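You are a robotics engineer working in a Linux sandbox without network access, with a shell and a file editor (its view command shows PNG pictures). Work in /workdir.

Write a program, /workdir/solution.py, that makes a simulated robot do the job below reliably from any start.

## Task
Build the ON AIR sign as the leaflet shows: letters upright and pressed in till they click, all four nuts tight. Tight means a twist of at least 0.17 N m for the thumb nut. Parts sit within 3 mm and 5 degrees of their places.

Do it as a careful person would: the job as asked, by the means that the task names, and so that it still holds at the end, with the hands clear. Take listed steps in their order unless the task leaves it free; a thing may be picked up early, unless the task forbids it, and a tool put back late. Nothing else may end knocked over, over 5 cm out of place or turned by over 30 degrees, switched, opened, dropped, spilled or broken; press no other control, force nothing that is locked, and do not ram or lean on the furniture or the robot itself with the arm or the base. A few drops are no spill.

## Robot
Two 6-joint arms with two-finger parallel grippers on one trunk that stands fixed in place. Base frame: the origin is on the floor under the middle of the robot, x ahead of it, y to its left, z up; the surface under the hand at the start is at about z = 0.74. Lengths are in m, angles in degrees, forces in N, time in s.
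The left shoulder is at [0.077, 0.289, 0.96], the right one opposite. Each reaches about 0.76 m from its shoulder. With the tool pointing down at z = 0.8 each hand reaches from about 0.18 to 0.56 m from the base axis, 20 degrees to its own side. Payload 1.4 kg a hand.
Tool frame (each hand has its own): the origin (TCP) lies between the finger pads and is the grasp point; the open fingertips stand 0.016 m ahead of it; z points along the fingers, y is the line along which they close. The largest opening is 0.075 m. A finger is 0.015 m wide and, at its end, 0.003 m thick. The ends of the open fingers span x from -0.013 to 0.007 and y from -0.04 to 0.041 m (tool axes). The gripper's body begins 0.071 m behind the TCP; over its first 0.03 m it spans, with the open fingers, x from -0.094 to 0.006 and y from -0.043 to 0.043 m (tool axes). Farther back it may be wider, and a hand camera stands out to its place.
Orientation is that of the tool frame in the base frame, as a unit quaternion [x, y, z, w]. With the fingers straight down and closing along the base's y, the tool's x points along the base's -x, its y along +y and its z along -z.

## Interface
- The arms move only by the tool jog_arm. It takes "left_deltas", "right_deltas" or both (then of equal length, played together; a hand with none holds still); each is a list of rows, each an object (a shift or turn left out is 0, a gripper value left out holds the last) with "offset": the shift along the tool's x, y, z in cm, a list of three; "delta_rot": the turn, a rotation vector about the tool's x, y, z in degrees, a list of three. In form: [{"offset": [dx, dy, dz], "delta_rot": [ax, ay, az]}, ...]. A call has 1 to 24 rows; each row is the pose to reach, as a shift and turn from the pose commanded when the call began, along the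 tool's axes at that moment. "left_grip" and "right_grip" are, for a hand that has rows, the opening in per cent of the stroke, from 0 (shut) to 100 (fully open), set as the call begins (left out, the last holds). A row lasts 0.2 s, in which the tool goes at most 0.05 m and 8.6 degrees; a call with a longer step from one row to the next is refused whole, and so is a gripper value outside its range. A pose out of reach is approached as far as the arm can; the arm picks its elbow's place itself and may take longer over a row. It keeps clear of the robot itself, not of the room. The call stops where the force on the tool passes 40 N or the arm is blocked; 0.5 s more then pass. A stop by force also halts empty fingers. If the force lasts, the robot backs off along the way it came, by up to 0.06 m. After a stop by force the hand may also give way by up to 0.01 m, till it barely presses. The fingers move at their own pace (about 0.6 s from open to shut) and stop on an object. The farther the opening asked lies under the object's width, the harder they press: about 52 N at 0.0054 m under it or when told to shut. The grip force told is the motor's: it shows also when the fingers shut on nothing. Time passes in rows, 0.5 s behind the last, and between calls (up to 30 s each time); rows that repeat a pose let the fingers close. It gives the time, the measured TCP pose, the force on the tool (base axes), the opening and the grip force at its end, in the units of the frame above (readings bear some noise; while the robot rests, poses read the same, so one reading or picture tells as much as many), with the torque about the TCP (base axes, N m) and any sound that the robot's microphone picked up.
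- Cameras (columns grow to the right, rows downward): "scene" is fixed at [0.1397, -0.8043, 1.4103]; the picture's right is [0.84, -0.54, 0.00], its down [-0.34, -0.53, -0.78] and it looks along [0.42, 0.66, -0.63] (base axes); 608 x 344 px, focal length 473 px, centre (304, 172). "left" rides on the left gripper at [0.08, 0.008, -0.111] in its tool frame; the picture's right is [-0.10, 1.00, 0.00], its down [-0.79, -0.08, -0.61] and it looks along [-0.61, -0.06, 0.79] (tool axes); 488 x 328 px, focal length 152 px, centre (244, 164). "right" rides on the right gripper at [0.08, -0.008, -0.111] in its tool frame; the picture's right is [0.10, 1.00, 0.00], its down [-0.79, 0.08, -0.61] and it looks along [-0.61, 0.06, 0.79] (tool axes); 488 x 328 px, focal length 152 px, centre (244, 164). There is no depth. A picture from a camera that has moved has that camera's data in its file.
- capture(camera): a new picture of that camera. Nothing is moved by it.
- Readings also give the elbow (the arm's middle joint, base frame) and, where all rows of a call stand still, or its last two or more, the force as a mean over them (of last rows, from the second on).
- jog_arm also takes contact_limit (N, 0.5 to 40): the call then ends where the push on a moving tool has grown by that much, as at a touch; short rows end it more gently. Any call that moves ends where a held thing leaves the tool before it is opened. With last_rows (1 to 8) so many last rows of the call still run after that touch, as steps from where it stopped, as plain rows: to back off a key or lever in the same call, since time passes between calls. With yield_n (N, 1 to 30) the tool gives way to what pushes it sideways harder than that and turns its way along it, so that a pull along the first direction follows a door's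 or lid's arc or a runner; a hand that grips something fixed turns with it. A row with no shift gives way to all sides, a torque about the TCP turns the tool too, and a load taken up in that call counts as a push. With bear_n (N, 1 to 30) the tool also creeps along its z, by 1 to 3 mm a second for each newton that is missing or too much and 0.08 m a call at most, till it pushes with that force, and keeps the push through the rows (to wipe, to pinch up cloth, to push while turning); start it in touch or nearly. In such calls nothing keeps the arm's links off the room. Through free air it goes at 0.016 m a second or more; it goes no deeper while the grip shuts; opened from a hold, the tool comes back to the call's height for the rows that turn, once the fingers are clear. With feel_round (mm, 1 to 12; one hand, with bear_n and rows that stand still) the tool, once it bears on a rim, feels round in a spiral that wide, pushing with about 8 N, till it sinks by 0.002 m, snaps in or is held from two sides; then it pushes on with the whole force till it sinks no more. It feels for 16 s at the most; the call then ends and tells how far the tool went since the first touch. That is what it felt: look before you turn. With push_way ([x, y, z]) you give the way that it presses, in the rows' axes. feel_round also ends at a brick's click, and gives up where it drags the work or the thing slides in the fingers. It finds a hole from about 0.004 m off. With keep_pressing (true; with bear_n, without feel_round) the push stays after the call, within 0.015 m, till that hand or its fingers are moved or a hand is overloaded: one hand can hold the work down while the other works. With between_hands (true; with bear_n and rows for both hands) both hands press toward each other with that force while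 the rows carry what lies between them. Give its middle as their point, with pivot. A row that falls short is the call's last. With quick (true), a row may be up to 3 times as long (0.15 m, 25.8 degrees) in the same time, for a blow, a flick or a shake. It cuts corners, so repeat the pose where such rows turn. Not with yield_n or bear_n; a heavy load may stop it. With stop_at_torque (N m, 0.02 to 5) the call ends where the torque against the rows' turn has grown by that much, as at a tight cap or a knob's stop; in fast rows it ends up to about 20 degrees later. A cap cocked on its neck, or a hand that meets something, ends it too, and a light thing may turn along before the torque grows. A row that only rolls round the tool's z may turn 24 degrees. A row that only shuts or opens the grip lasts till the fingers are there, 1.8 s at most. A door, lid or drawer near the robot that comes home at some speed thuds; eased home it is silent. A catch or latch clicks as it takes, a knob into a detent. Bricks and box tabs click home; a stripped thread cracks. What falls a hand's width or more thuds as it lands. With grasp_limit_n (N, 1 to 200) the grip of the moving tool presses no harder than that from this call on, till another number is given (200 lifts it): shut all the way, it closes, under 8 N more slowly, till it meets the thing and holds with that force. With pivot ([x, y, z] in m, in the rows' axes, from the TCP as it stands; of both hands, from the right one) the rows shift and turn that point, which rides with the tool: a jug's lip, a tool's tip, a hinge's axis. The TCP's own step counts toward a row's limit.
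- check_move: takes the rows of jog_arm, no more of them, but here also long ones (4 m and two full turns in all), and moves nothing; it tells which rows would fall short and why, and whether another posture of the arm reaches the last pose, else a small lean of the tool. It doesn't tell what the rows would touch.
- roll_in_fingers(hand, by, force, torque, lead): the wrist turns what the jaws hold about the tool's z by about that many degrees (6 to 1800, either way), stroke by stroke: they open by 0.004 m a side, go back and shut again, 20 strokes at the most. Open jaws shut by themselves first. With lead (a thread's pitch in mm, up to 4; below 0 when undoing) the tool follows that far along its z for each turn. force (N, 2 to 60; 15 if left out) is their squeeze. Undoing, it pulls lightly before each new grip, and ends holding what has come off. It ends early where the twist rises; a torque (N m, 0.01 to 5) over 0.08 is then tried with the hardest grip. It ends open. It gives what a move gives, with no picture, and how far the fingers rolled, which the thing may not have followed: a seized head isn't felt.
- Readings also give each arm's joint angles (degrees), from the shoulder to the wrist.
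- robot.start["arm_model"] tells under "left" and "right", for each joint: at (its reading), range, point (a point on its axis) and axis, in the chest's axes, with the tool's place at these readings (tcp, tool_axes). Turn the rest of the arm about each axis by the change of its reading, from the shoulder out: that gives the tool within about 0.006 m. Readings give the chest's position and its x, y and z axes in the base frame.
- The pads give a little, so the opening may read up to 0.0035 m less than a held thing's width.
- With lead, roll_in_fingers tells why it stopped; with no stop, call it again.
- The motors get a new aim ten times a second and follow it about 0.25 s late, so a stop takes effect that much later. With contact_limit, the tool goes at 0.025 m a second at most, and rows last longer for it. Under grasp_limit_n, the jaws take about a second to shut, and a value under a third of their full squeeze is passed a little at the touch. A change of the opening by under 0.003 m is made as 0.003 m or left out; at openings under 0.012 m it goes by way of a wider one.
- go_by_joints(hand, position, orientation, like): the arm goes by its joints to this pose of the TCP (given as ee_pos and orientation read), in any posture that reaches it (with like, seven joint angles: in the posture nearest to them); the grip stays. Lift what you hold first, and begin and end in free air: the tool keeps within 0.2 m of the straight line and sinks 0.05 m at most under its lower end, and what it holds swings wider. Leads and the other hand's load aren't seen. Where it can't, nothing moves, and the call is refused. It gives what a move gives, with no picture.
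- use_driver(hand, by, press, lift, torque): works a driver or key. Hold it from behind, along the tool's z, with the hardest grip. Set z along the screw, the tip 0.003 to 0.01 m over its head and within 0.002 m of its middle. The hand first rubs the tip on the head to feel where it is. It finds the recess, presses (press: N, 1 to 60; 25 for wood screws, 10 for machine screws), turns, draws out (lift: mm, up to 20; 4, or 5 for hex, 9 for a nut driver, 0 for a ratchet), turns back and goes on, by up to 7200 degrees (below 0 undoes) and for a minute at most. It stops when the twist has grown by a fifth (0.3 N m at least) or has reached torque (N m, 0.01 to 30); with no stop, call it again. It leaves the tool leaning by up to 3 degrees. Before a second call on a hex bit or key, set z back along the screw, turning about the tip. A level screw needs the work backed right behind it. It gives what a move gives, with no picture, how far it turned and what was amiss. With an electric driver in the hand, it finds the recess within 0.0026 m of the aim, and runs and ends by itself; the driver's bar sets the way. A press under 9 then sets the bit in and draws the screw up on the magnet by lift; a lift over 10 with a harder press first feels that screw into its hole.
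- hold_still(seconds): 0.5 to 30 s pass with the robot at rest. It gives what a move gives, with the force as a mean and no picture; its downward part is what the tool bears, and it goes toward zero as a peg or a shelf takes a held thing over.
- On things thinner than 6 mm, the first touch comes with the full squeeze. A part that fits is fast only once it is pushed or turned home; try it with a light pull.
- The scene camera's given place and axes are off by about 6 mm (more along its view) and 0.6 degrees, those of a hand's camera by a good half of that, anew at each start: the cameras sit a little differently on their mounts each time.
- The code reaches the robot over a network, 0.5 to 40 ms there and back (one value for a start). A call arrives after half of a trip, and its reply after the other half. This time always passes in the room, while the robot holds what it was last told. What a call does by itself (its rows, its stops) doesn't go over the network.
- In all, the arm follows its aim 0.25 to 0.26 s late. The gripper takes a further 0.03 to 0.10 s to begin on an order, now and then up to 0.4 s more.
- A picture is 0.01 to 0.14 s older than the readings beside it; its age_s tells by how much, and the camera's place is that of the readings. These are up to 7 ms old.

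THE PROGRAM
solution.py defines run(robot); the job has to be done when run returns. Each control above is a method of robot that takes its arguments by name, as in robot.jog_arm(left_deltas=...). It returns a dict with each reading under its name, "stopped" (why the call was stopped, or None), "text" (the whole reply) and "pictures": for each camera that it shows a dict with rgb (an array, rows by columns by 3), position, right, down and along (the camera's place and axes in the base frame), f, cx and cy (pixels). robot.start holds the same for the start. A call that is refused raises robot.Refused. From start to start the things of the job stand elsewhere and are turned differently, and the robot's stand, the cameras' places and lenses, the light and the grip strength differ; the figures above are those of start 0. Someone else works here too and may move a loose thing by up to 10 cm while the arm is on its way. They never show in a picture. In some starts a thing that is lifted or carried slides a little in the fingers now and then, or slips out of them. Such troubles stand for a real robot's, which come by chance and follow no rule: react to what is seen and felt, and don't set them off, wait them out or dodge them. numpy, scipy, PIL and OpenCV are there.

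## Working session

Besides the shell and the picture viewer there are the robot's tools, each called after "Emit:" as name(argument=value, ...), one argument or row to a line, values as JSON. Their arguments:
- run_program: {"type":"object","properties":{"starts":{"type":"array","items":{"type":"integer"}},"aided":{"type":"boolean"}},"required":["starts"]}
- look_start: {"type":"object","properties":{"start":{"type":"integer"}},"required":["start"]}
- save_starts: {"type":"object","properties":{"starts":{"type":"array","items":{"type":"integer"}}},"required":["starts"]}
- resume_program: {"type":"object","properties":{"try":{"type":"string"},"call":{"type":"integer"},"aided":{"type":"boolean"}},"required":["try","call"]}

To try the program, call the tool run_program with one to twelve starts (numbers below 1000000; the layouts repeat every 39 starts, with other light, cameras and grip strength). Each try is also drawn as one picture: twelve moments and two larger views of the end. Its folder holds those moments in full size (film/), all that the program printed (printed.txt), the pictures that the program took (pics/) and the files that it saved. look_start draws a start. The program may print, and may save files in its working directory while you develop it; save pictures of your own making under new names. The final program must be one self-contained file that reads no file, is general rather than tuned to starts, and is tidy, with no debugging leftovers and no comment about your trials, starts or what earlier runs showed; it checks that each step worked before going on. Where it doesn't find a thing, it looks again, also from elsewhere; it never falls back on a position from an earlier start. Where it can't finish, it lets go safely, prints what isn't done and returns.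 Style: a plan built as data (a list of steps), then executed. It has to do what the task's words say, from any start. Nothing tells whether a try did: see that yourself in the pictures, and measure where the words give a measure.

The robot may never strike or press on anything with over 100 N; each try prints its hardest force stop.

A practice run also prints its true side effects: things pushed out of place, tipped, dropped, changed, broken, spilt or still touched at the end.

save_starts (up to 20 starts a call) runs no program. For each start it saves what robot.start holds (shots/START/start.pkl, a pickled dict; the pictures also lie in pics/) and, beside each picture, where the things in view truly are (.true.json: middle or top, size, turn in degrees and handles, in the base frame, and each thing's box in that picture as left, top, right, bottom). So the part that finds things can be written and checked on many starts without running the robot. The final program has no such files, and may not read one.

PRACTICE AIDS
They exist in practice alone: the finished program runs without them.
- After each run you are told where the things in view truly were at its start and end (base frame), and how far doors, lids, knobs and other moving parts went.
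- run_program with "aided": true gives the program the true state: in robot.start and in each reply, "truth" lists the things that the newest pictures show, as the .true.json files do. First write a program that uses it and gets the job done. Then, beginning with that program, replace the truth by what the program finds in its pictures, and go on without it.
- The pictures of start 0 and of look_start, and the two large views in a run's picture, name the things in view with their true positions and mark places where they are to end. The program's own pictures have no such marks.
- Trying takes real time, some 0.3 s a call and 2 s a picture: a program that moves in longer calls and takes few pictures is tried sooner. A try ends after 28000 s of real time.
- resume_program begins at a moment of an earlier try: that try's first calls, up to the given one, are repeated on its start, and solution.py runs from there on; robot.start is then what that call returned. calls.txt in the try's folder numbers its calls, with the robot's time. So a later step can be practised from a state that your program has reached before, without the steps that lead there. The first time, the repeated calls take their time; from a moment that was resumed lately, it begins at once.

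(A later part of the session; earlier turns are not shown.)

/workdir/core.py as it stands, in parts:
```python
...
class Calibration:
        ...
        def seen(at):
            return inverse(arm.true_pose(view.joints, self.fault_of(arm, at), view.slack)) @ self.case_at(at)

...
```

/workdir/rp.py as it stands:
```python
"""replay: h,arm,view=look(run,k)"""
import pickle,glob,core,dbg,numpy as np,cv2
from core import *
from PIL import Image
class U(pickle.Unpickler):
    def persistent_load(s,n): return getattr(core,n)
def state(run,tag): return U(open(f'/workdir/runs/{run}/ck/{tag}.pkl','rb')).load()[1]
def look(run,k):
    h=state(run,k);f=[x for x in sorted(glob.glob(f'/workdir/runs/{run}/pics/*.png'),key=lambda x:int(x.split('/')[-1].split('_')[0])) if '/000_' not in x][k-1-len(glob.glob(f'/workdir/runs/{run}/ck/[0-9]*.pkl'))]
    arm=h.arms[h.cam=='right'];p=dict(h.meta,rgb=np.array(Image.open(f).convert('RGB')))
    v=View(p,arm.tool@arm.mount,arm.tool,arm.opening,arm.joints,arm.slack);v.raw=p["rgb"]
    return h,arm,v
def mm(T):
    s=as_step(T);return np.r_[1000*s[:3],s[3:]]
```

Emit:
run_program(
  starts=[0,3,6,10,12,16,18,19,20,25,29,30],
  aided=true,
)

```text
start 0: the program ran to its end; ended at 5440 s after 3198 calls; force stops 0; side effects: none; picture: runs/063_start0/film.png
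truly, at the start (base frame, m): sign case middle [0.511, -0.101, 0.768], turned -88.0 degrees; spacer sleeve middle [0.364, -0.353, 0.75], turned 102.0 degrees; spacer sleeve middle [0.409, -0.346, 0.75], turned -139.0 degrees; spacer sleeve middle [0.518, -0.337, 0.75], turned -12.0 degrees; spacer sleeve middle [0.35, -0.247, 0.75], turned 31.0 degrees; clear cover middle [0.622, -0.069, 0.802], turned -88.0 degrees; red letter tile middle [0.377, 0.009, 0.749], turned 132.0 degrees; orange letter tile middle [0.377, 0.287, 0.749], turned -61.0 degrees; yellow letter tile middle [0.49, 0.328, 0.749], turned -103.0 degrees; green letter tile middle [0.607, 0.181, 0.749], turned -35.0 degrees; blue letter tile middle [0.397, 0.144, 0.749], turned 21.0 degrees; thumb nut middle [0.5, -0.423, 0.747], turned 72.0 degrees; thumb nut middle [0.384, -0.153, 0.747], turned 109.0 degrees; thumb nut middle [0.744, -0.182, 0.747], turned 35.0 degrees; thumb nut middle [0.572, -0.496, 0.747], turned -41.0 degrees; cover stand middle [0.622, -0.069, 0.752], turned -88.0 degrees
truly, at the end (base frame, m): sign case middle [0.51, -0.1, 0.768], turned -89.0 degrees; spacer sleeve middle [0.551, -0.261, 0.771], turned 47.0 degrees; spacer sleeve middle [0.479, -0.263, 0.771], turned -139.0 degrees; spacer sleeve middle [0.471, 0.061, 0.771], turned 34.0 degrees; spacer sleeve middle [0.543, 0.062, 0.771], turned 60.0 degrees; clear cover middle [0.51, -0.1, 0.783], turned -88.0 degrees; red letter tile middle [0.508, 0.016, 0.766], turned 91.0 degrees; orange letter tile middle [0.509, -0.036, 0.766], turned -89.0 degrees; yellow letter tile middle [0.511, -0.112, 0.766], turned -89.0 degrees; green letter tile middle [0.512, -0.164, 0.766], turned -88.0 degrees; blue letter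 tile middle [0.513, -0.216, 0.766], turned -88.0 degrees; thumb nut middle [0.471, 0.061, 0.793], turned 119.0 degrees; thumb nut middle [0.543, 0.063, 0.793], turned 124.0 degrees; thumb nut middle [0.478, -0.263, 0.793], turned 5.0 degrees; thumb nut middle [0.55, -0.261, 0.793], turned 173.0 degrees
Setback (tighten a nut on stud 3): the nut cannot be taken so
Setback (tighten a nut on stud 4): the arm was stopped on its way down
Setback (tighten a nut on stud 4): the arm was stopped on its way
Setback (tighten a nut on stud 4): the nut does not get tight
Setback (tighten a nut on stud 4): the fingers do not come round the nut
Setback (tighten a nut on stud 4): the nut does not get tight
Setback (tighten a nut on stud 4): the nut does not get tight
Setback (tighten a nut on stud 4): the nut does not get tight
Setback (tighten a nut on stud 4): the nut does not get tight
Not done: tighten a nut on stud 4

start 3: the program ran to its end; ended at 1966 s after 1101 calls; force stops 0; side effects: none; picture: runs/063_start3/film.png
truly, at the start (base frame, m): sign case middle [0.423, -0.025, 0.768], turned -91.0 degrees; spacer sleeve middle [0.233, -0.291, 0.75], turned -80.0 degrees; spacer sleeve middle [0.261, 0.003, 0.75], turned -177.0 degrees; spacer sleeve middle [0.286, -0.18, 0.75], turned 30.0 degrees; spacer sleeve middle [0.468, -0.377, 0.75], turned -15.0 degrees; clear cover middle [0.525, 0.0, 0.802], turned -90.0 degrees; red letter tile middle [0.35, 0.224, 0.749], turned -48.0 degrees; orange letter tile middle [0.583, 0.276, 0.749], turned 84.0 degrees; yellow letter tile middle [0.369, 0.372, 0.749], turned -163.0 degrees; green letter tile middle [0.314, 0.05, 0.749], turned -165.0 degrees; blue letter tile middle [0.302, 0.137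, 0.749], turned 29.0 degrees; thumb nut middle [0.595, 0.055, 0.747], turned -147.0 degrees; thumb nut middle [0.317, -0.021, 0.747], turned 33.0 degrees; thumb nut middle [0.377, -0.357, 0.747], turned -171.0 degrees; thumb nut middle [0.51, -0.27, 0.747], turned 73.0 degrees; cover stand middle [0.525, 0.0, 0.752], turned -90.0 degrees
truly, at the end (base frame, m): sign case middle [0.422, -0.025, 0.768], turned -91.0 degrees; spacer sleeve middle [0.384, -0.186, 0.771], turned -143.0 degrees; spacer sleeve middle [0.462, 0.136, 0.771], turned 156.0 degrees; spacer sleeve middle [0.389, 0.137, 0.771], turned -158.0 degrees; spacer sleeve middle [0.456, -0.188, 0.771], turned 90.0 degrees; clear cover middle [0.423, -0.024, 0.783], turned -91.0 degrees; red letter tile middle [0.424, 0.091, 0.766], turned -91.0 degrees; orange letter tile middle [0.423, 0.039, 0.766], turned -91.0 degrees; yellow letter tile middle [0.422, -0.037, 0.766], turned -91.0 degrees; green letter tile middle [0.421, -0.089, 0.766], turned -91.0 degrees; blue letter tile middle [0.42, -0.141, 0.766], turned -92.0 degrees; thumb nut middle [0.461, 0.137, 0.793], turned -120.0 degrees; thumb nut middle [0.406, 0.059, 0.793], turned 64.0 degrees; thumb nut middle [0.389, 0.138, 0.793], turned 126.0 degrees; thumb nut middle [0.455, -0.187, 0.793], turned 66.0 degrees
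Setback (tighten a nut on stud 1): the arm was stopped on its way
Setback (tighten a nut on stud 4): no nut is to be seen
Setback (tighten a nut on stud 4): no nut is to be seen
Setback (tighten a nut on stud 4): no nut is to be seen
Setback (tighten a nut on stud 4): no nut is to be seen
Setback (tighten a nut on stud 4): no nut is to be seen
Setback (tighten a nut on stud 4): no nut is to be seen
Setback (tighten a nut on stud 4): no nut is to be seen
Setback (tighten a nut on stud 4): no nut is to be seen
Not done: tighten a nut on stud 4

start 6: the program ran to its end; ended at 2348 s after 1278 calls; force stops 0; side effects: none; picture: runs/063_start6/film.png
truly, at the start (base frame, m): sign case middle [0.453, -0.069, 0.768], turned 90.0 degrees; spacer sleeve middle [0.545, -0.456, 0.75], turned 99.0 degrees; spacer sleeve middle [0.4, -0.367, 0.75], turned 163.0 degrees; spacer sleeve middle [0.696, -0.186, 0.75], turned -4.0 degrees; spacer sleeve middle [0.583, -0.366, 0.75], turned -130.0 degrees; clear cover middle [0.651, 0.046, 0.802], turned -87.0 degrees; red letter tile middle [0.667, 0.309, 0.749], turned -179.0 degrees; orange letter tile middle [0.447, 0.434, 0.749], turned -59.0 degrees; yellow letter tile middle [0.355, 0.187, 0.749], turned 156.0 degrees; green letter tile middle [0.469, 0.267, 0.749], turned 146.0 degrees; blue letter tile middle [0.358, 0.296, 0.749], turned 66.0 degrees; thumb nut middle [0.541, -0.315, 0.747], turned 63.0 degrees; thumb nut middle [0.447, -0.301, 0.747], turned 137.0 degrees; thumb nut middle [0.59, -0.221, 0.747], turned -22.0 degrees; thumb nut middle [0.701, -0.134, 0.747], turned -140.0 degrees; cover stand middle [0.651, 0.046, 0.752], turned -87.0 degrees
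truly, at the end (base frame, m): sign case middle [0.455, -0.064, 0.768], turned 92.0 degrees; spacer sleeve middle [0.425, -0.227, 0.771], turned 178.0 degrees; spacer sleeve middle [0.485, 0.1, 0.771], turned -5.0 degrees; spacer sleeve middle [0.414, 0.096, 0.771], turned 81.0 degrees; clear cover middle [0.454, -0.063, 0.783], turned -88.0 degrees; red letter tile middle [0.459, -0.18, 0.766], turned 92.0 degrees; orange letter tile middle [0.457, -0.128, 0.766], turned -88.0 degrees; yellow letter tile middle [0.455, -0.052, 0.766], turned 92.0 degrees; green letter tile middle [0.453, 0.0, 0.766], turned 92.0 degrees; blue letter tile middle [0.451, 0.052, 0.766], turned 92.0 degrees; thumb nut middle [0.424, -0.227, 0.793], turned 138.0 degrees; thumb nut middle [0.414, 0.097, 0.793], turned -3.0 degrees; thumb nut middle [0.486, 0.099, 0.793], turned -111.0 degrees
Setback (press in the letter O): the O is not where it was
Setback (press in the letter A): the arm was stopped on its way
Setback (lay the cover over the studs): the cover is not where it was
Setback (tighten a nut on stud 2): the fingers do not come round the nut
Setback (tighten a nut on stud 3): the fingers do not come round the nut
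The sign is built.

start 10: the program ran to its end; ended at 2107 s after 1107 calls; force stops 0; side effects: none; picture: runs/063_start10/film.png
truly, at the start (base frame, m): sign case middle [0.461, 0.003, 0.768], turned -90.0 degrees; spacer sleeve middle [0.27, -0.216, 0.75], turned 38.0 degrees; spacer sleeve middle [0.307, -0.101, 0.75], turned 123.0 degrees; spacer sleeve middle [0.419, -0.367, 0.75], turned -140.0 degrees; spacer sleeve middle [0.329, -0.211, 0.75], turned -134.0 degrees; clear cover middle [0.565, 0.013, 0.802], turned -87.0 degrees; red letter tile middle [0.307, 0.221, 0.749], turned 64.0 degrees; orange letter tile middle [0.298, 0.357, 0.749], turned -18.0 degrees; yellow letter tile middle [0.785, 0.125, 0.749], turned 101.0 degrees; green letter tile middle [0.323, -0.002, 0.749], turned 140.0 degrees; blue letter tile middle [0.376, 0.449, 0.749], turned 40.0 degrees; thumb nut middle [0.63, -0.114, 0.747], turned -2.0 degrees; thumb nut middle [0.318, -0.266, 0.747], turned 125.0 degrees; thumb nut middle [0.513, -0.425, 0.747], turned -43.0 degrees; thumb nut middle [0.453, -0.268, 0.747], turned 10.0 degrees; cover stand middle [0.565, 0.013, 0.752], turned -87.0 degrees
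truly, at the end (base frame, m): sign case middle [0.459, 0.005, 0.768], turned -90.0 degrees; spacer sleeve middle [0.424, 0.167, 0.771], turned -86.0 degrees; spacer sleeve middle [0.497, 0.166, 0.771], turned 48.0 degrees; spacer sleeve middle [0.423, -0.157, 0.771], turned -112.0 degrees; spacer sleeve middle [0.495, -0.158, 0.771], turned -68.0 degrees; clear cover middle [0.46, 0.006, 0.783], turned -90.0 degrees; red letter tile middle [0.46, 0.121, 0.766], turned -90.0 degrees; orange letter tile middle [0.46, 0.069, 0.766], turned -90.0 degrees; yellow letter tile middle [0.459, -0.007, 0.766], turned -91.0 degrees; green letter tile middle [0.459, -0.059, 0.766], turned -91.0 degrees; blue letter tile middle [0.459, -0.111, 0.766], turned -91.0 degrees; thumb nut middle [0.496, 0.166, 0.793], turned 61.0 degrees; thumb nut middle [0.494, -0.158, 0.793], turned 121.0 degrees; thumb nut middle [0.422, -0.157, 0.793], turned -17.0 degrees; thumb nut middle [0.424, 0.167, 0.793], turned 82.0 degrees
Setback (press in the letter A): there is no place to look from
The sign is built.

start 12: the program ran to its end; ended at 2190 s after 1173 calls; force stops 0; side effects: none; picture: runs/063_start12/film.png
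truly, at the start (base frame, m): sign case middle [0.371, -0.068, 0.768], turned 88.0 degrees; spacer sleeve middle [0.463, -0.325, 0.75], turned -172.0 degrees; spacer sleeve middle [0.307, -0.3, 0.75], turned -87.0 degrees; spacer sleeve middle [0.239, -0.229, 0.75], turned -99.0 degrees; spacer sleeve middle [0.438, -0.402, 0.75], turned 150.0 degrees; clear cover middle [0.515, -0.098, 0.802], turned -97.0 degrees; red letter tile middle [0.354, 0.322, 0.749], turned -82.0 degrees; orange letter tile middle [0.49, 0.29, 0.749], turned -71.0 degrees; yellow letter tile middle [0.577, 0.143, 0.749], turned -179.0 degrees; green letter tile middle [0.271, 0.185, 0.749], turned -136.0 degrees; blue letter tile middle [0.398, 0.179, 0.749], turned -131.0 degrees; thumb nut middle [0.299, -0.412, 0.747], turned 66.0 degrees; thumb nut middle [0.227, -0.176, 0.747], turned 7.0 degrees; thumb nut middle [0.24, -0.276, 0.747], turned -127.0 degrees; thumb nut middle [0.357, -0.462, 0.747], turned -31.0 degrees; cover stand middle [0.515, -0.098, 0.752], turned -97.0 degrees
truly, at the end (base frame, m): sign case middle [0.371, -0.067, 0.768], turned 88.0 degrees; spacer sleeve middle [0.413, 0.093, 0.771], turned -127.0 degrees; spacer sleeve middle [0.403, -0.23, 0.771], turned -10.0 degrees; spacer sleeve middle [0.34, 0.096, 0.771], turned -176.0 degrees; spacer sleeve middle [0.331, -0.228, 0.771], turned 163.0 degrees; clear cover middle [0.372, -0.067, 0.783], turned -92.0 degrees; red letter tile middle [0.368, -0.183, 0.766], turned -91.0 degrees; orange letter tile middle [0.369, -0.131, 0.766], turned -92.0 degrees; yellow letter tile middle [0.372, -0.055, 0.766], turned 88.0 degrees; green letter tile middle [0.373, -0.003, 0.766], turned 88.0 degrees; blue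 letter tile middle [0.375, 0.049, 0.766], turned 89.0 degrees; thumb nut middle [0.402, -0.23, 0.793], turned 89.0 degrees; thumb nut middle [0.341, 0.096, 0.793], turned 44.0 degrees; thumb nut middle [0.413, 0.093, 0.793], turned 39.0 degrees; thumb nut middle [0.33, -0.228, 0.793], turned -1.0 degrees; cover stand middle [0.51, -0.098, 0.752], turned -97.0 degrees
Setback (press in the letter O): the arm was stopped on its way down
Setback (press in the letter O): the O is not where it was
The sign is built.

start 16: the program ran to its end; ended at 5755 s after 3417 calls; force stops 0; side effects: none; picture: runs/063_start16/film.png
truly, at the start (base frame, m): sign case middle [0.417, 0.02, 0.768], turned -89.0 degrees; spacer sleeve middle [0.307, -0.068, 0.75], turned 22.0 degrees; spacer sleeve middle [0.424, -0.21, 0.75], turned -70.0 degrees; spacer sleeve middle [0.28, 0.065, 0.75], turned -4.0 degrees; spacer sleeve middle [0.482, -0.275, 0.75], turned -22.0 degrees; clear cover middle [0.547, -0.012, 0.802], turned -77.0 degrees; red letter tile middle [0.275, 0.246, 0.749], turned -8.0 degrees; orange letter tile middle [0.472, 0.256, 0.749], turned -85.0 degrees; yellow letter tile middle [0.269, 0.454, 0.749], turned 24.0 degrees; green letter tile middle [0.429, 0.357, 0.749], turned 172.0 degrees; blue letter tile middle [0.635, 0.211, 0.749], turned 168.0 degrees; thumb nut middle [0.271, -0.017, 0.747], turned -49.0 degrees; thumb nut middle [0.399, -0.275, 0.747], turned 142.0 degrees; thumb nut middle [0.286, -0.155, 0.747], turned 23.0 degrees; thumb nut middle [0.285, -0.239, 0.747], turned 165.0 degrees; cover stand middle [0.547, -0.012, 0.752], turned -77.0 degrees
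truly, at the end (base frame, m): sign case middle [0.415, 0.022, 0.768], turned -89.0 degrees; spacer sleeve middle [0.447, 0.185, 0.771], turned 171.0 degrees; spacer sleeve middle [0.456, -0.139, 0.771], turned -83.0 degrees; spacer sleeve middle [0.375, 0.182, 0.771], turned 28.0 degrees; spacer sleeve middle [0.384, -0.141, 0.771], turned -22.0 degrees; clear cover middle [0.415, 0.023, 0.783], turned -89.0 degrees; red letter tile middle [0.412, 0.138, 0.766], turned -89.0 degrees; orange letter tile middle [0.414, 0.086, 0.766], turned -88.0 degrees; yellow letter tile middle [0.416, 0.01, 0.766], turned -88.0 degrees; green letter tile middle [0.417, -0.042, 0.766], turned 91.0 degrees; blue letter tile middle [0.418, -0.094, 0.766], turned -89.0 degrees; thumb nut middle [0.447, 0.185, 0.793], turned -17.0 degrees; thumb nut middle [0.399, -0.275, 0.747], turned 142.0 degrees; thumb nut middle [0.376, 0.183, 0.793], turned 65.0 degrees; thumb nut middle [0.285, -0.239, 0.747], turned 165.0 degrees
Setback (press in the letter N): the N is not where it was
Setback (tighten a nut on stud 2): the arm was stopped on its way
Setback (tighten a nut on stud 2): the nut does not get tight
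Setback (tighten a nut on stud 2): the nut does not get tight
Setback (tighten a nut on stud 2): the nut does not get tight
Setback (tighten a nut on stud 2): the nut does not get tight
Setback (tighten a nut on stud 2): the nut does not get tight
Setback (tighten a nut on stud 2): the nut does not get tight
Setback (tighten a nut on stud 2): the nut does not get tight
Not done: tighten a nut on stud 2; tighten a nut on stud 3; tighten a nut on stud 4

start 18: the program ran to its end; ended at 2112 s after 1136 calls; force stops 0; side effects: none; picture: runs/063_start18/film.png
truly, at the start (base frame, m): sign case middle [0.403, -0.046, 0.768], turned -85.0 degrees; spacer sleeve middle [0.47, -0.409, 0.75], turned 101.0 degrees; spacer sleeve middle [0.258, -0.129, 0.75], turned -125.0 degrees; spacer sleeve middle [0.25, -0.2, 0.75], turned 36.0 degrees; spacer sleeve middle [0.379, -0.512, 0.75], turned -75.0 degrees; clear cover middle [0.551, -0.085, 0.802], turned -86.0 degrees; red letter tile middle [0.28, 0.194, 0.749], turned 18.0 degrees; orange letter tile middle [0.267, -0.007, 0.749], turned 45.0 degrees; yellow letter tile middle [0.554, 0.178, 0.749], turned -79.0 degrees; green letter tile middle [0.294, 0.286, 0.749], turned 162.0 degrees; blue letter tile middle [0.52, 0.288, 0.749], turned 55.0 degrees; thumb nut middle [0.62, -0.117, 0.747], turned -129.0 degrees; thumb nut middle [0.362, -0.361, 0.747], turned -33.0 degrees; thumb nut middle [0.208, -0.102, 0.747], turned 124.0 degrees; thumb nut middle [0.563, -0.375, 0.747], turned 142.0 degrees; cover stand middle [0.551, -0.085, 0.752], turned -86.0 degrees
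truly, at the end (base frame, m): sign case middle [0.397, -0.047, 0.768], turned -83.0 degrees; spacer sleeve middle [0.342, 0.109, 0.771], turned 74.0 degrees; spacer sleeve middle [0.414, 0.118, 0.771], turned -41.0 degrees; spacer sleeve middle [0.381, -0.212, 0.771], turned -2.0 degrees; spacer sleeve middle [0.452, -0.203, 0.771], turned 36.0 degrees; clear cover middle [0.398, -0.048, 0.783], turned -83.0 degrees; red letter tile middle [0.383, 0.068, 0.766], turned 97.0 degrees; orange letter tile middle [0.389, 0.017, 0.766], turned 97.0 degrees; yellow letter tile middle [0.398, -0.059, 0.766], turned -83.0 degrees; green letter tile middle [0.405, -0.11, 0.766], turned 97.0 degrees; blue letter tile middle [0.411, -0.162, 0.766], turned -82.0 degrees; thumb nut middle [0.381, -0.212, 0.793], turned -142.0 degrees; thumb nut middle [0.342, 0.109, 0.793], turned -98.0 degrees; thumb nut middle [0.413, 0.118, 0.793], turned 68.0 degrees; thumb nut middle [0.452, -0.203, 0.793], turned 45.0 degrees
Setback (tighten a nut on stud 2): the fingers were stopped while turning the nut
The sign is built.

start 19: the program ran to its end; ended at 2079 s after 1096 calls; force stops 0; side effects: none; picture: runs/063_start19/film.png
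truly, at the start (base frame, m): sign case middle [0.461, 0.057, 0.768], turned -92.0 degrees; spacer sleeve middle [0.322, 0.107, 0.75], turned -117.0 degrees; spacer sleeve middle [0.331, -0.155, 0.75], turned 105.0 degrees; spacer sleeve middle [0.387, -0.165, 0.75], turned -85.0 degrees; spacer sleeve middle [0.271, 0.085, 0.75], turned -54.0 degrees; clear cover middle [0.594, 0.004, 0.802], turned -97.0 degrees; red letter tile middle [0.443, 0.443, 0.749], turned -36.0 degrees; orange letter tile middle [0.531, 0.293, 0.749], turned 6.0 degrees; yellow letter tile middle [0.316, 0.315, 0.749], turned 156.0 degrees; green letter tile middle [0.542, 0.468, 0.749], turned -163.0 degrees; blue letter tile middle [0.313, 0.194, 0.749], turned -96.0 degrees; thumb nut middle [0.485, -0.206, 0.747], turned 144.0 degrees; thumb nut middle [0.673, -0.116, 0.747], turned 101.0 degrees; thumb nut middle [0.49, -0.289, 0.747], turned 77.0 degrees; thumb nut middle [0.504, -0.159, 0.747], turned 83.0 degrees; cover stand middle [0.594, 0.004, 0.752], turned -97.0 degrees
truly, at the end (base frame, m): sign case middle [0.461, 0.06, 0.768], turned -93.0 degrees; spacer sleeve middle [0.434, 0.223, 0.771], turned -84.0 degrees; spacer sleeve middle [0.489, -0.103, 0.771], turned 154.0 degrees; spacer sleeve middle [0.416, -0.099, 0.771], turned -88.0 degrees; spacer sleeve middle [0.505, 0.22, 0.771], turned -12.0 degrees; clear cover middle [0.461, 0.059, 0.783], turned -93.0 degrees; red letter tile middle [0.468, 0.176, 0.766], turned -93.0 degrees; orange letter tile middle [0.465, 0.124, 0.766], turned -93.0 degrees; yellow letter tile middle [0.461, 0.048, 0.766], turned -93.0 degrees; green letter tile middle [0.458, -0.004, 0.766], turned 87.0 degrees; blue letter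 tile middle [0.455, -0.056, 0.766], turned -93.0 degrees; thumb nut middle [0.417, -0.1, 0.793], turned 140.0 degrees; thumb nut middle [0.506, 0.22, 0.793], turned 155.0 degrees; thumb nut middle [0.488, -0.104, 0.793], turned 10.0 degrees; thumb nut middle [0.434, 0.224, 0.793], turned -121.0 degrees
Setback (put a sleeve on stud 1): the sleeve is not where it was
Setback (tighten a nut on stud 1): the fingers do not come round the nut
The sign is built.

start 20: the program ran to its end; ended at 2551 s after 1407 calls; force stops 0; side effects: none; picture: runs/063_start20/film.png
truly, at the start (base frame, m): sign case middle [0.497, -0.075, 0.768], turned -83.0 degrees; spacer sleeve middle [0.527, -0.38, 0.75], turned 138.0 degrees; spacer sleeve middle [0.698, -0.27, 0.75], turned 166.0 degrees; spacer sleeve middle [0.374, -0.361, 0.75], turned 39.0 degrees; spacer sleeve middle [0.355, -0.223, 0.75], turned 167.0 degrees; clear cover middle [0.657, -0.044, 0.802], turned -94.0 degrees; red letter tile middle [0.354, 0.308, 0.749], turned -169.0 degrees; orange letter tile middle [0.348, -0.031, 0.749], turned 148.0 degrees; yellow letter tile middle [0.614, 0.334, 0.749], turned 147.0 degrees; green letter tile middle [0.442, 0.222, 0.749], turned 84.0 degrees; blue letter tile middle [0.352, 0.128, 0.749], turned 30.0 degrees; thumb nut middle [0.432, -0.352, 0.747], turned 108.0 degrees; thumb nut middle [0.44, -0.46, 0.747], turned -140.0 degrees; thumb nut middle [0.386, -0.309, 0.747], turned -15.0 degrees; thumb nut middle [0.528, -0.43, 0.747], turned 142.0 degrees; cover stand middle [0.657, -0.044, 0.752], turned -94.0 degrees
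truly, at the end (base frame, m): sign case middle [0.492, -0.076, 0.768], turned -82.0 degrees; spacer sleeve middle [0.478, -0.241, 0.771], turned 165.0 degrees; spacer sleeve middle [0.435, 0.08, 0.771], turned 2.0 degrees; spacer sleeve middle [0.507, 0.09, 0.771], turned -26.0 degrees; clear cover middle [0.492, -0.077, 0.783], turned -82.0 degrees; red letter tile middle [0.477, 0.039, 0.766], turned -82.0 degrees; orange letter tile middle [0.484, -0.013, 0.766], turned 97.0 degrees; yellow letter tile middle [0.494, -0.088, 0.766], turned -82.0 degrees; green letter tile middle [0.501, -0.14, 0.766], turned 98.0 degrees; blue letter tile middle [0.508, -0.191, 0.766], turned -83.0 degrees; thumb nut middle [0.435, 0.08, 0.793], turned -79.0 degrees; thumb nut middle [0.549, -0.232, 0.793], turned 130.0 degrees; thumb nut middle [0.507, 0.089, 0.793], turned -81.0 degrees; thumb nut middle [0.478, -0.242, 0.793], turned -141.0 degrees
Setback (press in the letter O): the arm was stopped on its way
Setback (press in the letter A): the A is not where it was
Setback (tighten a nut on stud 1): the fingers do not come round the nut
Setback (tighten a nut on stud 1): the fingers do not come round the nut
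The sign is built.

start 25: the program ran to its end; ended at 666 s after 374 calls; force stops 0; side effects: none; picture: runs/063_start25/film.png
truly, at the start (base frame, m): sign case middle [0.456, -0.107, 0.768], turned 92.0 degrees; spacer sleeve middle [0.357, -0.139, 0.75], turned -7.0 degrees; spacer sleeve middle [0.613, -0.438, 0.75], turned -97.0 degrees; spacer sleeve middle [0.362, -0.445, 0.75], turned 135.0 degrees; spacer sleeve middle [0.701, -0.292, 0.75], turned -170.0 degrees; clear cover middle [0.6, -0.074, 0.802], turned -88.0 degrees; red letter tile middle [0.544, 0.291, 0.749], turned 133.0 degrees; orange letter tile middle [0.49, 0.207, 0.749], turned 2.0 degrees; yellow letter tile middle [0.71, -0.033, 0.749], turned -30.0 degrees; green letter tile middle [0.343, 0.024, 0.749], turned -48.0 degrees; blue letter tile middle [0.375, 0.144, 0.749], turned -111.0 degrees; thumb nut middle [0.559, -0.462, 0.747], turned -110.0 degrees; thumb nut middle [0.404, -0.4, 0.747], turned 125.0 degrees; thumb nut middle [0.67, 0.1, 0.747], turned 154.0 degrees; thumb nut middle [0.569, -0.395, 0.747], turned -92.0 degrees; cover stand middle [0.6, -0.074, 0.752], turned -88.0 degrees
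truly, at the end (base frame, m): sign case middle [0.456, -0.107, 0.768], turned 92.0 degrees; spacer sleeve middle [0.357, -0.139, 0.75], turned -7.0 degrees; spacer sleeve middle [0.613, -0.438, 0.75], turned -97.0 degrees; spacer sleeve middle [0.362, -0.445, 0.75], turned 135.0 degrees; spacer sleeve middle [0.701, -0.292, 0.75], turned -170.0 degrees; clear cover middle [0.6, -0.074, 0.802], turned -88.0 degrees; red letter tile middle [0.46, -0.223, 0.766], turned 92.0 degrees; orange letter tile middle [0.458, -0.171, 0.766], turned 92.0 degrees; yellow letter tile middle [0.71, -0.033, 0.749], turned -30.0 degrees; green letter tile middle [0.343, 0.024, 0.749], turned -48.0 degrees; blue letter tile middle [0.375, 0.144, 0.749], turned -111.0 degrees; thumb nut middle [0.559, -0.462, 0.747], turned -110.0 degrees; thumb nut middle [0.404, -0.4, 0.747], turned 125.0 degrees; thumb nut middle [0.67, 0.1, 0.747], turned 154.0 degrees; thumb nut middle [0.569, -0.395, 0.747], turned -92.0 degrees
Setback (press in the letter N): the N is not where it was
Setback (press in the letter A): no A can be reached
Setback (press in the letter A): no A can be reached
Setback (press in the letter A): no A can be reached
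Setback (press in the letter A): no A can be reached
Setback (press in the letter A): no A can be reached
Setback (press in the letter A): no A can be reached
Setback (press in the letter A): no A can be reached
Setback (press in the letter A): no A can be reached
Not done: press in the letter A; press in the letter I; press in the letter R; put a sleeve on stud 1; put a sleeve on stud 2; put a sleeve on stud 3; put a sleeve on stud 4; lay the cover over the studs; tighten a nut on stud 1; tighten a nut on stud 2; tighten a nut on stud 3; tighten a nut on stud 4

start 29: the program ran to its end; ended at 2042 s after 1085 calls; force stops 0; side effects: none; picture: runs/063_start29/film.png
truly, at the start (base frame, m): sign case middle [0.405, 0.0, 0.768], turned -90.0 degrees; spacer sleeve middle [0.27, -0.078, 0.75], turned -158.0 degrees; spacer sleeve middle [0.379, -0.232, 0.75], turned -77.0 degrees; spacer sleeve middle [0.261, -0.129, 0.75], turned 103.0 degrees; spacer sleeve middle [0.319, -0.218, 0.75], turned 20.0 degrees; clear cover middle [0.535, 0.083, 0.802], turned -91.0 degrees; red letter tile middle [0.299, 0.155, 0.749], turned 35.0 degrees; orange letter tile middle [0.616, 0.109, 0.749], turned -133.0 degrees; yellow letter tile middle [0.254, 0.353, 0.749], turned -103.0 degrees; green letter tile middle [0.254, 0.048, 0.749], turned -76.0 degrees; blue letter tile middle [0.63, 0.313, 0.749], turned 19.0 degrees; thumb nut middle [0.334, -0.287, 0.747], turned 36.0 degrees; thumb nut middle [0.57, -0.229, 0.747], turned 17.0 degrees; thumb nut middle [0.456, -0.393, 0.747], turned -129.0 degrees; thumb nut middle [0.256, -0.187, 0.747], turned 133.0 degrees; cover stand middle [0.535, 0.083, 0.752], turned -91.0 degrees
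truly, at the end (base frame, m): sign case middle [0.407, 0.002, 0.768], turned -91.0 degrees; spacer sleeve middle [0.444, 0.164, 0.771], turned -174.0 degrees; spacer sleeve middle [0.369, -0.159, 0.771], turned -78.0 degrees; spacer sleeve middle [0.373, 0.165, 0.771], turned -165.0 degrees; spacer sleeve middle [0.441, -0.16, 0.771], turned 5.0 degrees; clear cover middle [0.408, 0.003, 0.783], turned -91.0 degrees; red letter tile middle [0.408, 0.118, 0.766], turned 89.0 degrees; orange letter tile middle [0.408, 0.066, 0.766], turned -90.0 degrees; yellow letter tile middle [0.407, -0.01, 0.766], turned -91.0 degrees; green letter tile middle [0.406, -0.062, 0.766], turned -91.0 degrees; blue letter tile middle [0.406, -0.114, 0.766], turned -91.0 degrees; thumb nut middle [0.369, -0.159, 0.793], turned 45.0 degrees; thumb nut middle [0.373, 0.165, 0.793], turned -22.0 degrees; thumb nut middle [0.441, -0.16, 0.793], turned -119.0 degrees; thumb nut middle [0.445, 0.164, 0.793], turned 54.0 degrees
Setback (press in the letter R): no clear way
The sign is built.

start 30: the program ran to its end; ended at 606 s after 339 calls; force stops 0; side effects: none; picture: runs/063_start30/film.png
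truly, at the start (base frame, m): sign case middle [0.468, 0.024, 0.768], turned -87.0 degrees; spacer sleeve middle [0.478, -0.204, 0.75], turned 38.0 degrees; spacer sleeve middle [0.543, -0.202, 0.75], turned -119.0 degrees; spacer sleeve middle [0.542, -0.287, 0.75], turned -44.0 degrees; spacer sleeve middle [0.347, -0.291, 0.75], turned -81.0 degrees; clear cover middle [0.575, 0.007, 0.802], turned -90.0 degrees; red letter tile middle [0.374, 0.264, 0.749], turned -100.0 degrees; orange letter tile middle [0.325, -0.043, 0.749], turned -64.0 degrees; yellow letter tile middle [0.661, 0.035, 0.749], turned 142.0 degrees; green letter tile middle [0.415, 0.439, 0.749], turned -91.0 degrees; blue letter tile middle [0.728, 0.245, 0.749], turned -124.0 degrees; thumb nut middle [0.296, -0.126, 0.747], turned 148.0 degrees; thumb nut middle [0.298, -0.211, 0.747], turned -54.0 degrees; thumb nut middle [0.587, -0.255, 0.747], turned -103.0 degrees; thumb nut middle [0.625, -0.125, 0.747], turned 11.0 degrees; cover stand middle [0.575, 0.007, 0.752], turned -90.0 degrees
truly, at the end (base frame, m): sign case middle [0.468, 0.024, 0.768], turned -87.0 degrees; spacer sleeve middle [0.478, -0.204, 0.75], turned 38.0 degrees; spacer sleeve middle [0.543, -0.202, 0.75], turned -119.0 degrees; spacer sleeve middle [0.542, -0.287, 0.75], turned -44.0 degrees; spacer sleeve middle [0.347, -0.291, 0.75], turned -81.0 degrees; clear cover middle [0.575, 0.007, 0.802], turned -90.0 degrees; red letter tile middle [0.462, 0.139, 0.766], turned -87.0 degrees; orange letter tile middle [0.465, 0.087, 0.766], turned -87.0 degrees; yellow letter tile middle [0.661, 0.035, 0.749], turned 142.0 degrees; green letter tile middle [0.415, 0.439, 0.749], turned -91.0 degrees; blue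 letter tile middle [0.728, 0.245, 0.749], turned -124.0 degrees; thumb nut middle [0.296, -0.126, 0.747], turned 148.0 degrees; thumb nut middle [0.298, -0.211, 0.747], turned -54.0 degrees; thumb nut middle [0.587, -0.255, 0.747], turned -103.0 degrees; thumb nut middle [0.625, -0.125, 0.747], turned 11.0 degrees
Setback (find the case and the parts): the case is not to be seen
Setback (press in the letter A): no A can be reached
Setback (press in the letter A): no A can be reached
Setback (press in the letter A): no A can be reached
Setback (press in the letter A): no A can be reached
Setback (press in the letter A): no A can be reached
Setback (press in the letter A): no A can be reached
Setback (press in the letter A): no A can be reached
Setback (press in the letter A): no A can be reached
Not done: press in the letter A; press in the letter I; press in the letter R; put a sleeve on stud 1; put a sleeve on stud 2; put a sleeve on stud 3; put a sleeve on stud 4; lay the cover over the studs; tighten a nut on stud 1; tighten a nut on stud 2; tighten a nut on stud 3; tighten a nut on stud 4
```

```bash
cd /workdir; for s in 16 0; do echo "## $s"; grep -n "=====STEP 1[1-4]\|SETBACK\|STROKE\|stopped\|thud\|crack" runs/063_start$s/log.txt | awk '/STEP 11/{p=1} p' | sed 's/miss.*//' | awk '/STROKE/{n++; if (n<=0) next; last=$0; if(n%6==1) print; next}{if(last)print "   last " last;last="";n=0;print}' | cut -c1-220 | head -48; done
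```

```text
## 16
671:=====STEP 11 tighten a nut on stud 1 cpu 64 real 691 sim 743.3
728:STROKE 21 20 [0.05] 
764:STROKE 21 20 [0.04] 
797:STROKE 21 20 [0.01] 
   last 841:STROKE 21 1 [0.35] 
844:=====STEP 12 tighten a nut on stud 2 cpu 66 real 1017 sim 1035.6
864:  #597 1053.4 jog_ l n=16  [ 318.2 -113.   832.4] F [-1.4, 1.7, 0.1] w 0.0 T -0.03 stopped in row 7 (left hand): the held thing left the tool; the commanded pose is now the measured one
865:SETBACK the arm was stopped on its way < fit_nut g lower travel go
981:STROKE 21 20 [-0.01] 
1011:STROKE 21 20 [0.04] 
1041:STROKE 21 20 [0.01] 
1125:STROKE 21 20 [-0.01, -0.03, 0.0, -0.02, 0.01, 0.05, 0.04, 0.01, 0.0, 0.04] 
   last 1190:STROKE 21 20 [0.04, 0.0, 0.0, 0.02, 0.02, 0.01, 0.0, 0.04, 0.0, 0.05] 
1193:SETBACK the nut does not get tight < run carry_out carry_out fit_nut tighten_nut
1252:STROKE 21 20 [-0.01, -0.02, 0.0, 0.01, 0.02, 0.03, 0.03, -0.02, 0.08, -0.02] 
1354:STROKE 21 20 [-0.02, 0.03, 0.03, 0.02, -0.01, 0.02, 0.01, 0.02, -0.02, 0.04] 
1463:STROKE 21 20 [0.04, 0.03, 0.02, 0.02, 0.02, 0.03, 0.01, 0.01, 0.05, 0.02] 
1571:STROKE 21 20 [0.02, 0.01, 0.03, 0.02, -0.01, 0.01, 0.01, 0.03, 0.0, 0.01] 
   last 1641:STROKE 21 20 [0.03, 0.01, -0.02, 0.04, 0.02, 0.02, 0.04, 0.02, 0.02, 0.06] 
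1644:SETBACK the nut does not get tight < run carry_out carry_out fit_nut tighten_nut
1702:STROKE 19 18 [0.01, 0.01, 0.01, 0.04, 0.01, 0.04, 0.01, 0.0, 0.01] 
1799:STROKE 19 18 [0.0, -0.03, 0.01, -0.02, 0.06, 0.0, -0.01, -0.01, -0.02] 
1894:STROKE 19 18 [-0.01, -0.01, 0.03, 0.04, 0.02, 0.0, 0.05, -0.02, 0.0] 
1981:STROKE 19 18 [-0.01, -0.03, 0.05, 0.02, 0.04, 0.01, 0.02, 0.05, 0.0] 
2073:STROKE 19 18 [0.03, 0.0, 0.0, 0.01, 0.02, 0.04, -0.01, 0.0, 0.01] 
   last 2073:STROKE 19 18 [0.03, 0.0, 0.0, 0.01, 0.02, 0.04, -0.01, 0.0, 0.01] 
2076:SETBACK the nut does not get tight < run carry_out carry_out fit_nut tighten_nut
2132:STROKE 15 14 [0.05, 0.02, 0.01, 0.01, 0.01, 0.03, 0.05] 
2212:STROKE 15 14 [0.02, 0.03, 0.03, 0.03, 0.02, 0.0, 0.02] 
2290:STROKE 15 14 [-0.01, 0.04, 0.04, 0.01, 0.0, 0.0, 0.0] 
2368:STROKE 15 14 [-0.01, 0.02, -0.02, -0.01, 0.01, 0.04, 0.0] 
2454:STROKE 15 14 [0.04, 0.02, 0.02, -0.02, 0.0, 0.03, 0.0] 
2532:STROKE 15 14 [0.0, 0.05, 0.05, 0.0, 0.04, 0.0, 0.03] 
   last 2557:STROKE 15 14 [-0.01, 0.03, 0.04, 0.0, 0.0, 0.01, 0.03] 
2560:SETBACK the nut does not get tight < run carry_out carry_out fit_nut tighten_nut
2614:STROKE 11 10 [-0.03, 0.01, -0.01, 0.01, 0.0] 
2682:STROKE 11 10 [0.02, 0.03, 0.02, 0.01, 0.02] 
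2742:STROKE 11 10 [0.03, 0.01, 0.01, -0.02, 0.03] 
2802:STROKE 11 10 [0.03, 0.04, 0.06, 0.03, 0.03] 
2862:STROKE 11 10 [0.02, -0.01, 0.02, 0.01, 0.01] 
2925:STROKE 11 10 [0.02, 0.02, -0.02, 0.04, 0.04] 
2991:STROKE 11 10 [0.05, -0.05, 0.03, -0.02, 0.0] 
3048:STROKE 11 10 [0.01, 0.0, 0.0, -0.01, 0.02] 
   last 3069:STROKE 11 10 [-0.02, 0.04, 0.03, 0.0, 0.04] 
3072:SETBACK the nut does not get tight < run carry_out carry_out fit_nut tighten_nut
3126:STROKE 11 10 [0.03, 0.03, 0.04, 0.0, 0.0] 
3186:STROKE 11 10 [0.02, 0.04, 0.05, 0.04, 0.02] 
3249:STROKE 11 10 [0.02, 0.03, 0.04, 0.05, 0.03] 
## 0
751:=====STEP 11 tighten a nut on stud 1 cpu 55 real 728 sim 794.6
804:STROKE 15 14 [0.02] 
856:STROKE 15 14 [0.01] 
904:STROKE 15 14 [0.06] 
954:STROKE 15 14 [0.04] 
   last 1013:STROKE 15 2 [0.02, 0.3] 
1016:=====STEP 12 tighten a nut on stud 2 cpu 57 real 1170 sim 1181.2
1096:STROKE 21 20 [0.06] 
1131:STROKE 21 20 [0.07] 
1164:STROKE 21 20 [0.05] 
   last 1226:STROKE 21 4 [0.2, 0.03, 0.15, 0.34] 
1229:=====STEP 13 tighten a nut on stud 3 cpu 59 real 1588 sim 1520.3
1239:SETBACK the nut cannot be taken so < g pick find <lambda> twin_for
1335:STROKE 21 20 [0.05] 
1365:STROKE 21 20 [0.04] 
1404:STROKE 21 20 [0.03] 
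   last 1450:STROKE 21 3 [-0.21, 0.06, 0.35] 
1453:=====STEP 14 tighten a nut on stud 4 cpu 67 real 1975 sim 1868.7
1463:SETBACK the arm was stopped on its way down < g pick g touch go
1543:  #1097 1964.7 jog_ r n=18  [ 707.  -208.7  844.7] F [1.3, 0.7, 0.0] w 0.0 T -0.05 stopped in row 7 (right hand): the held thing left the tool; the commanded pose is now the measured one
1544:SETBACK the arm was stopped on its way < fit_nut fetch put_down travel go
1691:STROKE 21 20 [0.02] 
1721:STROKE 21 20 [0.0] 
1757:STROKE 21 20 [0.0] 
1843:STROKE 21 20 [0.02, 0.01, 0.0, 0.02, 0.0, 0.02, -0.01, 0.0, -0.03, 0.04] 
   last 1917:STROKE 21 20 [0.01, 0.01, -0.01, 0.0, 0.03, 0.04, 0.02, 0.01, 0.01, 0.04] 
1920:SETBACK the nut does not get tight < run carry_out carry_out fit_nut tighten_nut
1979:STROKE 21 20 [0.02, 0.0, 0.0, 0.0, 0.01, 0.02, 0.0, 0.03, 0.02, 0.0] 
   last 2017:STROKE 21 20 [0.04, 0.04, 0.06, 0.03, -0.01, 0.0, 0.03, 0.04, 0.01, 0.04] 
2023:SETBACK the fingers do not come round the nut < run carry_out carry_out fit_nut tighten_nut
2081:STROKE 19 18 [-0.02, 0.02, 0.01, 0.03, 0.02, -0.02, 0.03, 0.0, 0.04] 
2170:STROKE 19 18 [0.05, -0.01, 0.0, 0.04, 0.02, 0.04, 0.02, -0.02, 0.03] 
2268:STROKE 19 18 [0.0, 0.02, 0.0, 0.0, 0.01, 0.04, 0.01, 0.01, -0.01] 
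2362:STROKE 19 18 [0.01, 0.06, 0.03, 0.02, 0.01, 0.04, 0.01, -0.02, 0.07] 
2458:STROKE 19 18 [0.02, 0.02, -0.02, 0.02, 0.02, 0.04, 0.0, 0.03, 0.01] 
   last 2458:STROKE 19 18 [0.02, 0.02, -0.02, 0.02, 0.02, 0.04, 0.0, 0.03, 0.01] 
2461:SETBACK the nut does not get tight < run carry_out carry_out fit_nut tighten_nut
2517:STROKE 15 14 [0.0, 0.0, 0.04, 0.01, 0.01, 0.04, 0.03] 
2591:STROKE 15 14 [-0.02, 0.0, 0.01, -0.02, -0.01, 0.04, 0.04] 
2678:STROKE 15 14 [0.01, 0.0, 0.01, -0.01, 0.02, -0.02, -0.01] 
2755:STROKE 15 14 [0.01, -0.03, 0.04, 0.08, 0.03, 0.01, 0.02] 
2832:STROKE 15 14 [0.02, -0.01, -0.01, 0.01, 0.04, -0.01, -0.03] 
2916:STROKE 15 14 [0.06, 0.0, 0.02, 0.02, 0.01, 0.05, 0.0] 
   last 2946:STROKE 15 14 [0.0, 0.01, 0.02, 0.0, -0.01, -0.03, 0.03] 
2949:SETBACK the nut does not get tight < run carry_out carry_out fit_nut tighten_nut
3006:STROKE 11 10 [0.0, 0.02, 0.02, 0.02, 0.01] 
3078:STROKE 11 10 [0.02, 0.03, 0.01, 0.02, 0.01] 
3143:STROKE 11 10 [-0.01, 0.05, 0.02, 0.0, 0.0] 
```

```bash
cd /workdir && sed -n 845,984p runs/063_start16/log.txt | grep -v "^  #.*capture\|LOOK (0\|^  #.* n=[0-9]* *\[" | cut -c1-230 | head -60; python3 - <<'E' 2>&1 | tail -20
from rp import *
import glob
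for run in ('063_start16','063_start0','063_start3'):
    n=len(glob.glob(f'runs/{run}/ck/[0-9]*.pkl'));seen={}
    for k in range(n-14,n+1):
        for t in state(run,k).truth:
            if 'nut' in t['name']: seen[tuple(t['centre'])]=(t['tilt'],t['foot_top_z'])
    print(run,seen)
print(t)
E
```

```text
CHECKPOINT s12 585
  #587 1039.8 jog_ l n=1 {'grasp_limit_n': 200, 'left_grip': 56.8} [ 281.9 -160.5  801.2] F [-0.91, 1.55, 0.03] w 0.0422 T -0.01 
LOOK case [-0.49 -0.31  0.16  0.21] (0.4s)
ALIGHT (True, array([0.76, 0.04])) (1.4s)
TOUCH left None h 0.5 toolxy [-0.37 -0.31] yaw 0.1 rock -1.5 elbow 51 (2.7s)
ALIGHT (True, array([1.23, 0.78])) (1.3s)
  #595 1051.1 jog_ l n=1 {'grasp_limit_n': 35, 'left_grip': 0.0} [ 285.  -159.3  762.2] F [-1.06, 1.81, 0.66] w 0.0238 T 0.01 
LOOK held nut [ 0.84 -0.1  19.92] in case [ 172.72 -132.31    0.47] lean 0.1 true [ 174.15 -132.13    0.  ] 0 (0.4s)
TAKE ('left', 'nut', 0, array([ 293.44, -158.04,  740.48]), 'lean 0') (2.4s)
PICK ('left', 'nut', 0, 0.0246, array([-0.84, -0.1 ,  0.58, -0.  ,  0.  , -0.  ])) (7.4s)
SETBACK the arm was stopped on its way < fit_nut g lower travel go
CHECKPOINT r597 597
LOOK case [ 0.05 -0.13 -0.05 -0.02] (0.4s)
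LOOK  (0.3s)
LOOK  (0.4s)
LOOK case [-0.08 -0.22  0.65  0.06] (0.4s)
LOOK case [-0.28 -0.16 -0.15 -0.16] (0.4s)
LOOK case [ 0.37 -0.73  0.09 -0.08] (0.4s)
LOOK case [-1.13 -0.22 -0.45  0.07] (0.4s)
LOOK  (0.3s)
LOOK  (0.3s)
LOOK case [-0.1  -0.26  0.12  0.1 ] (0.4s)
LOOK case [-0.6  -0.16 -0.17  0.12] (0.5s)
LOOK case [-1.   -0.51  0.09  0.21] (0.4s)
SEE_STRAYS [] (0.7s)
RECOVERED [('nut', [404, -280], 15), ('nut', [290, -244], 12), ('nut', [260, -123], 2)]
  #627 1111.7 jog_ l n=1 {'grasp_limit_n': 200, 'left_grip': 56.8} [ 243.7 -125.   802.2] F [-0.98, 1.52, 0.17] w 0.0424 T 0.02 
LOOK case [-1.35 -0.39 -0.05  0.2 ] (0.4s)
ALIGHT (True, array([1.81, 0.01])) (1.4s)
TOUCH left None h 0.6 toolxy [-0.31  1.15] yaw -0.1 rock -1.8 elbow 51 (2.7s)
ALIGHT (True, array([1.93, 0.42])) (1.1s)
  #635 1123.0 jog_ l n=1 {'grasp_limit_n': 35, 'left_grip': 0.0} [ 249.8 -125.   762.5] F [-0.05, -0.21, 0.53] w 0.0236 T 0.01 
LOOK case [-0.13  1.23 -0.2   0.02] held nut [ 2.17  0.25 20.86] in case [ 135.43 -165.52    0.66] lean 0.2 true [ 138.   -163.85    0.  ] 180 (0.5s)
TAKE ('left', 'nut', 0, array([ 259.36, -121.45,  740.58]), 'lean 0') (2.4s)
PICK ('left', 'nut', 0, 0.0246, array([-2.17,  0.25, -0.36,  0.  , -0.  , -0.  ])) (9.4s)
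LOOK case [-0.31  1.08  0.34  0.26] held nut [ 2.5  -0.04 20.81] in case [-168.11  -35.64   73.51] lean 0.3 true [-166.39  -35.21   73.  ] 180 (0.4s)
ALIGHT (True, array([0.86, 0.89])) (4.2s)
TOUCH left nut h -0.3 toolxy [ 1.04 -0.29] yaw -0.0 rock 0.2 elbow 101 (6.2s)
LOOK case [-1.49  0.67  0.47  0.23] held nut [ 2.4  -0.04 20.82] in case [-165.85  -34.4    69.57] lean 0.4 true [-165.36  -34.31   69.  ] 180 (0.5s)
ALIGHT (True, array([1.  , 0.18])) (2.3s)
TOUCH left nut h 0.0 toolxy [-0.63  0.88] yaw 0.2 rock 0.2 elbow 101 (4.5s)
LOOK case [ 0.88 -0.    0.44 -0.02] held nut [ 2.38  0.02 20.82] in case [-165.19  -37.42   68.63] lean 0.5 true [-163.24  -37.99   68.  ] 179 (0.4s)
ALIGHT (True, array([0.85, 0.66])) (4.2s)
TOUCH left nut h 0.1 toolxy [-0.61 -0.09] yaw -0.1 rock 0.2 elbow 101 (6.1s)
LOOK case [-0.31  0.22  0.58  0.07] held nut [ 2.2   0.03 20.82] in case [-161.39  -38.28   69.07] lean 0.5 true [-160.31  -38.73   69.  ] 179 (0.5s)
ALIGHT (True, array([1.11, 1.27])) (2.1s)
TOUCH left nut h -0.0 toolxy [-0.94 -0.22] yaw 0.0 rock 0.2 elbow 101 (4.3s)
LOOK case [-0.61  1.04  0.3   0.21] held nut [ 2.26  0.06 20.83] in case [-162.31  -39.37   68.21] lean 0.5 true [-160.43  -39.27   68.  ] 179 (0.4s)
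ALIGHT (True, array([1.08, 0.95])) (2.2s)
TOUCH left nut h -4.6 toolxy [-0.44 -0.21] yaw 0.1 rock 0.2 elbow 102 (3.6s)
LOWER [-1.19  0.82  0.26  0.12 -0.15  0.15] (34.4s)
  #666 1164.2 jog_ l n=1 {'grasp_limit_n': 200, 'left_grip': 39.46666666666667} [378.9 179.8 811.2] F [-0.42, -0.09, 0.43] w 0.0295 T 0.03 
  #669 1170.1 jog_ l n=1 {'grasp_limit_n': 200, 'left_grip': 48.800000000000004} [379.6 181.6 832.7] F [0.49, -0.45, -0.44] w 0.0365 T 0.02 
LOOK case [-1.08  1.22  0.06  0.29] (0.4s)
  #672 1173.6 jog_ l n=1 {'grasp_limit_n': 20, 'left_grip': 0.0} [379.4 182.5 805.2] F [-0.65, -0.05, 0.96] w 0.0226 T 0.04 
STROKE 21 20 [-0.01] miss [1.23 0.55]
  #674 1179.7 jog_ l n=1 {'grasp_limit_n': 200, 'left_grip': 48.800000000000004} [377.5 179.5 807. ] F [0.98, 0.01, -0.77] w 0.0367 T 0.02 
  #676 1186.2 jog_ l n=1 {'grasp_limit_n': 20, 'left_grip': 0.0} [380.3 182.3 807.8] F [0.8, -0.38, -0.22] w 0.0234 T 0.02 
063_start16 {(0.447, 0.183, 0.793): (0, [0.786, 0.801]), (0.399, -0.275, 0.747): (0, [0.74, 0.755]), (0.376, 0.182, 0.793): (180, [0.786, 0.801]), (0.285, -0.239, 0.747): (0, [0.74, 0.755]), (0.447, 0.184, 0.793): (0, [0.786, 0.801])}
063_start0 {(0.471, 0.061, 0.793): (0, [0.786, 0.801]), (0.543, 0.062, 0.793): (0, [0.786, 0.801]), (0.478, -0.264, 0.793): (180, [0.786, 0.801]), (0.55, -0.261, 0.793): (0, [0.786, 0.801]), (0.477, -0.264, 0.793): (180, [0.786, 0.801]), (0.549, -0.261, 0.793): (0, [0.786, 0.801])}
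063_start3 {(0.461, 0.137, 0.793): (0, [0.786, 0.801]), (0.406, 0.059, 0.793): (0, [0.786, 0.801]), (0.389, 0.138, 0.793): (0, [0.786, 0.801]), (0.455, -0.187, 0.793): (0, [0.786, 0.801])}
{'name': 'cover stand', 'centre': [0.521, 0.002, 0.752], 'size': [0.204, 0.056, 0.024], 'yaw': -90.0, 'tilt': 0, 'foot_top_z': [0.74, 0.764]}
```

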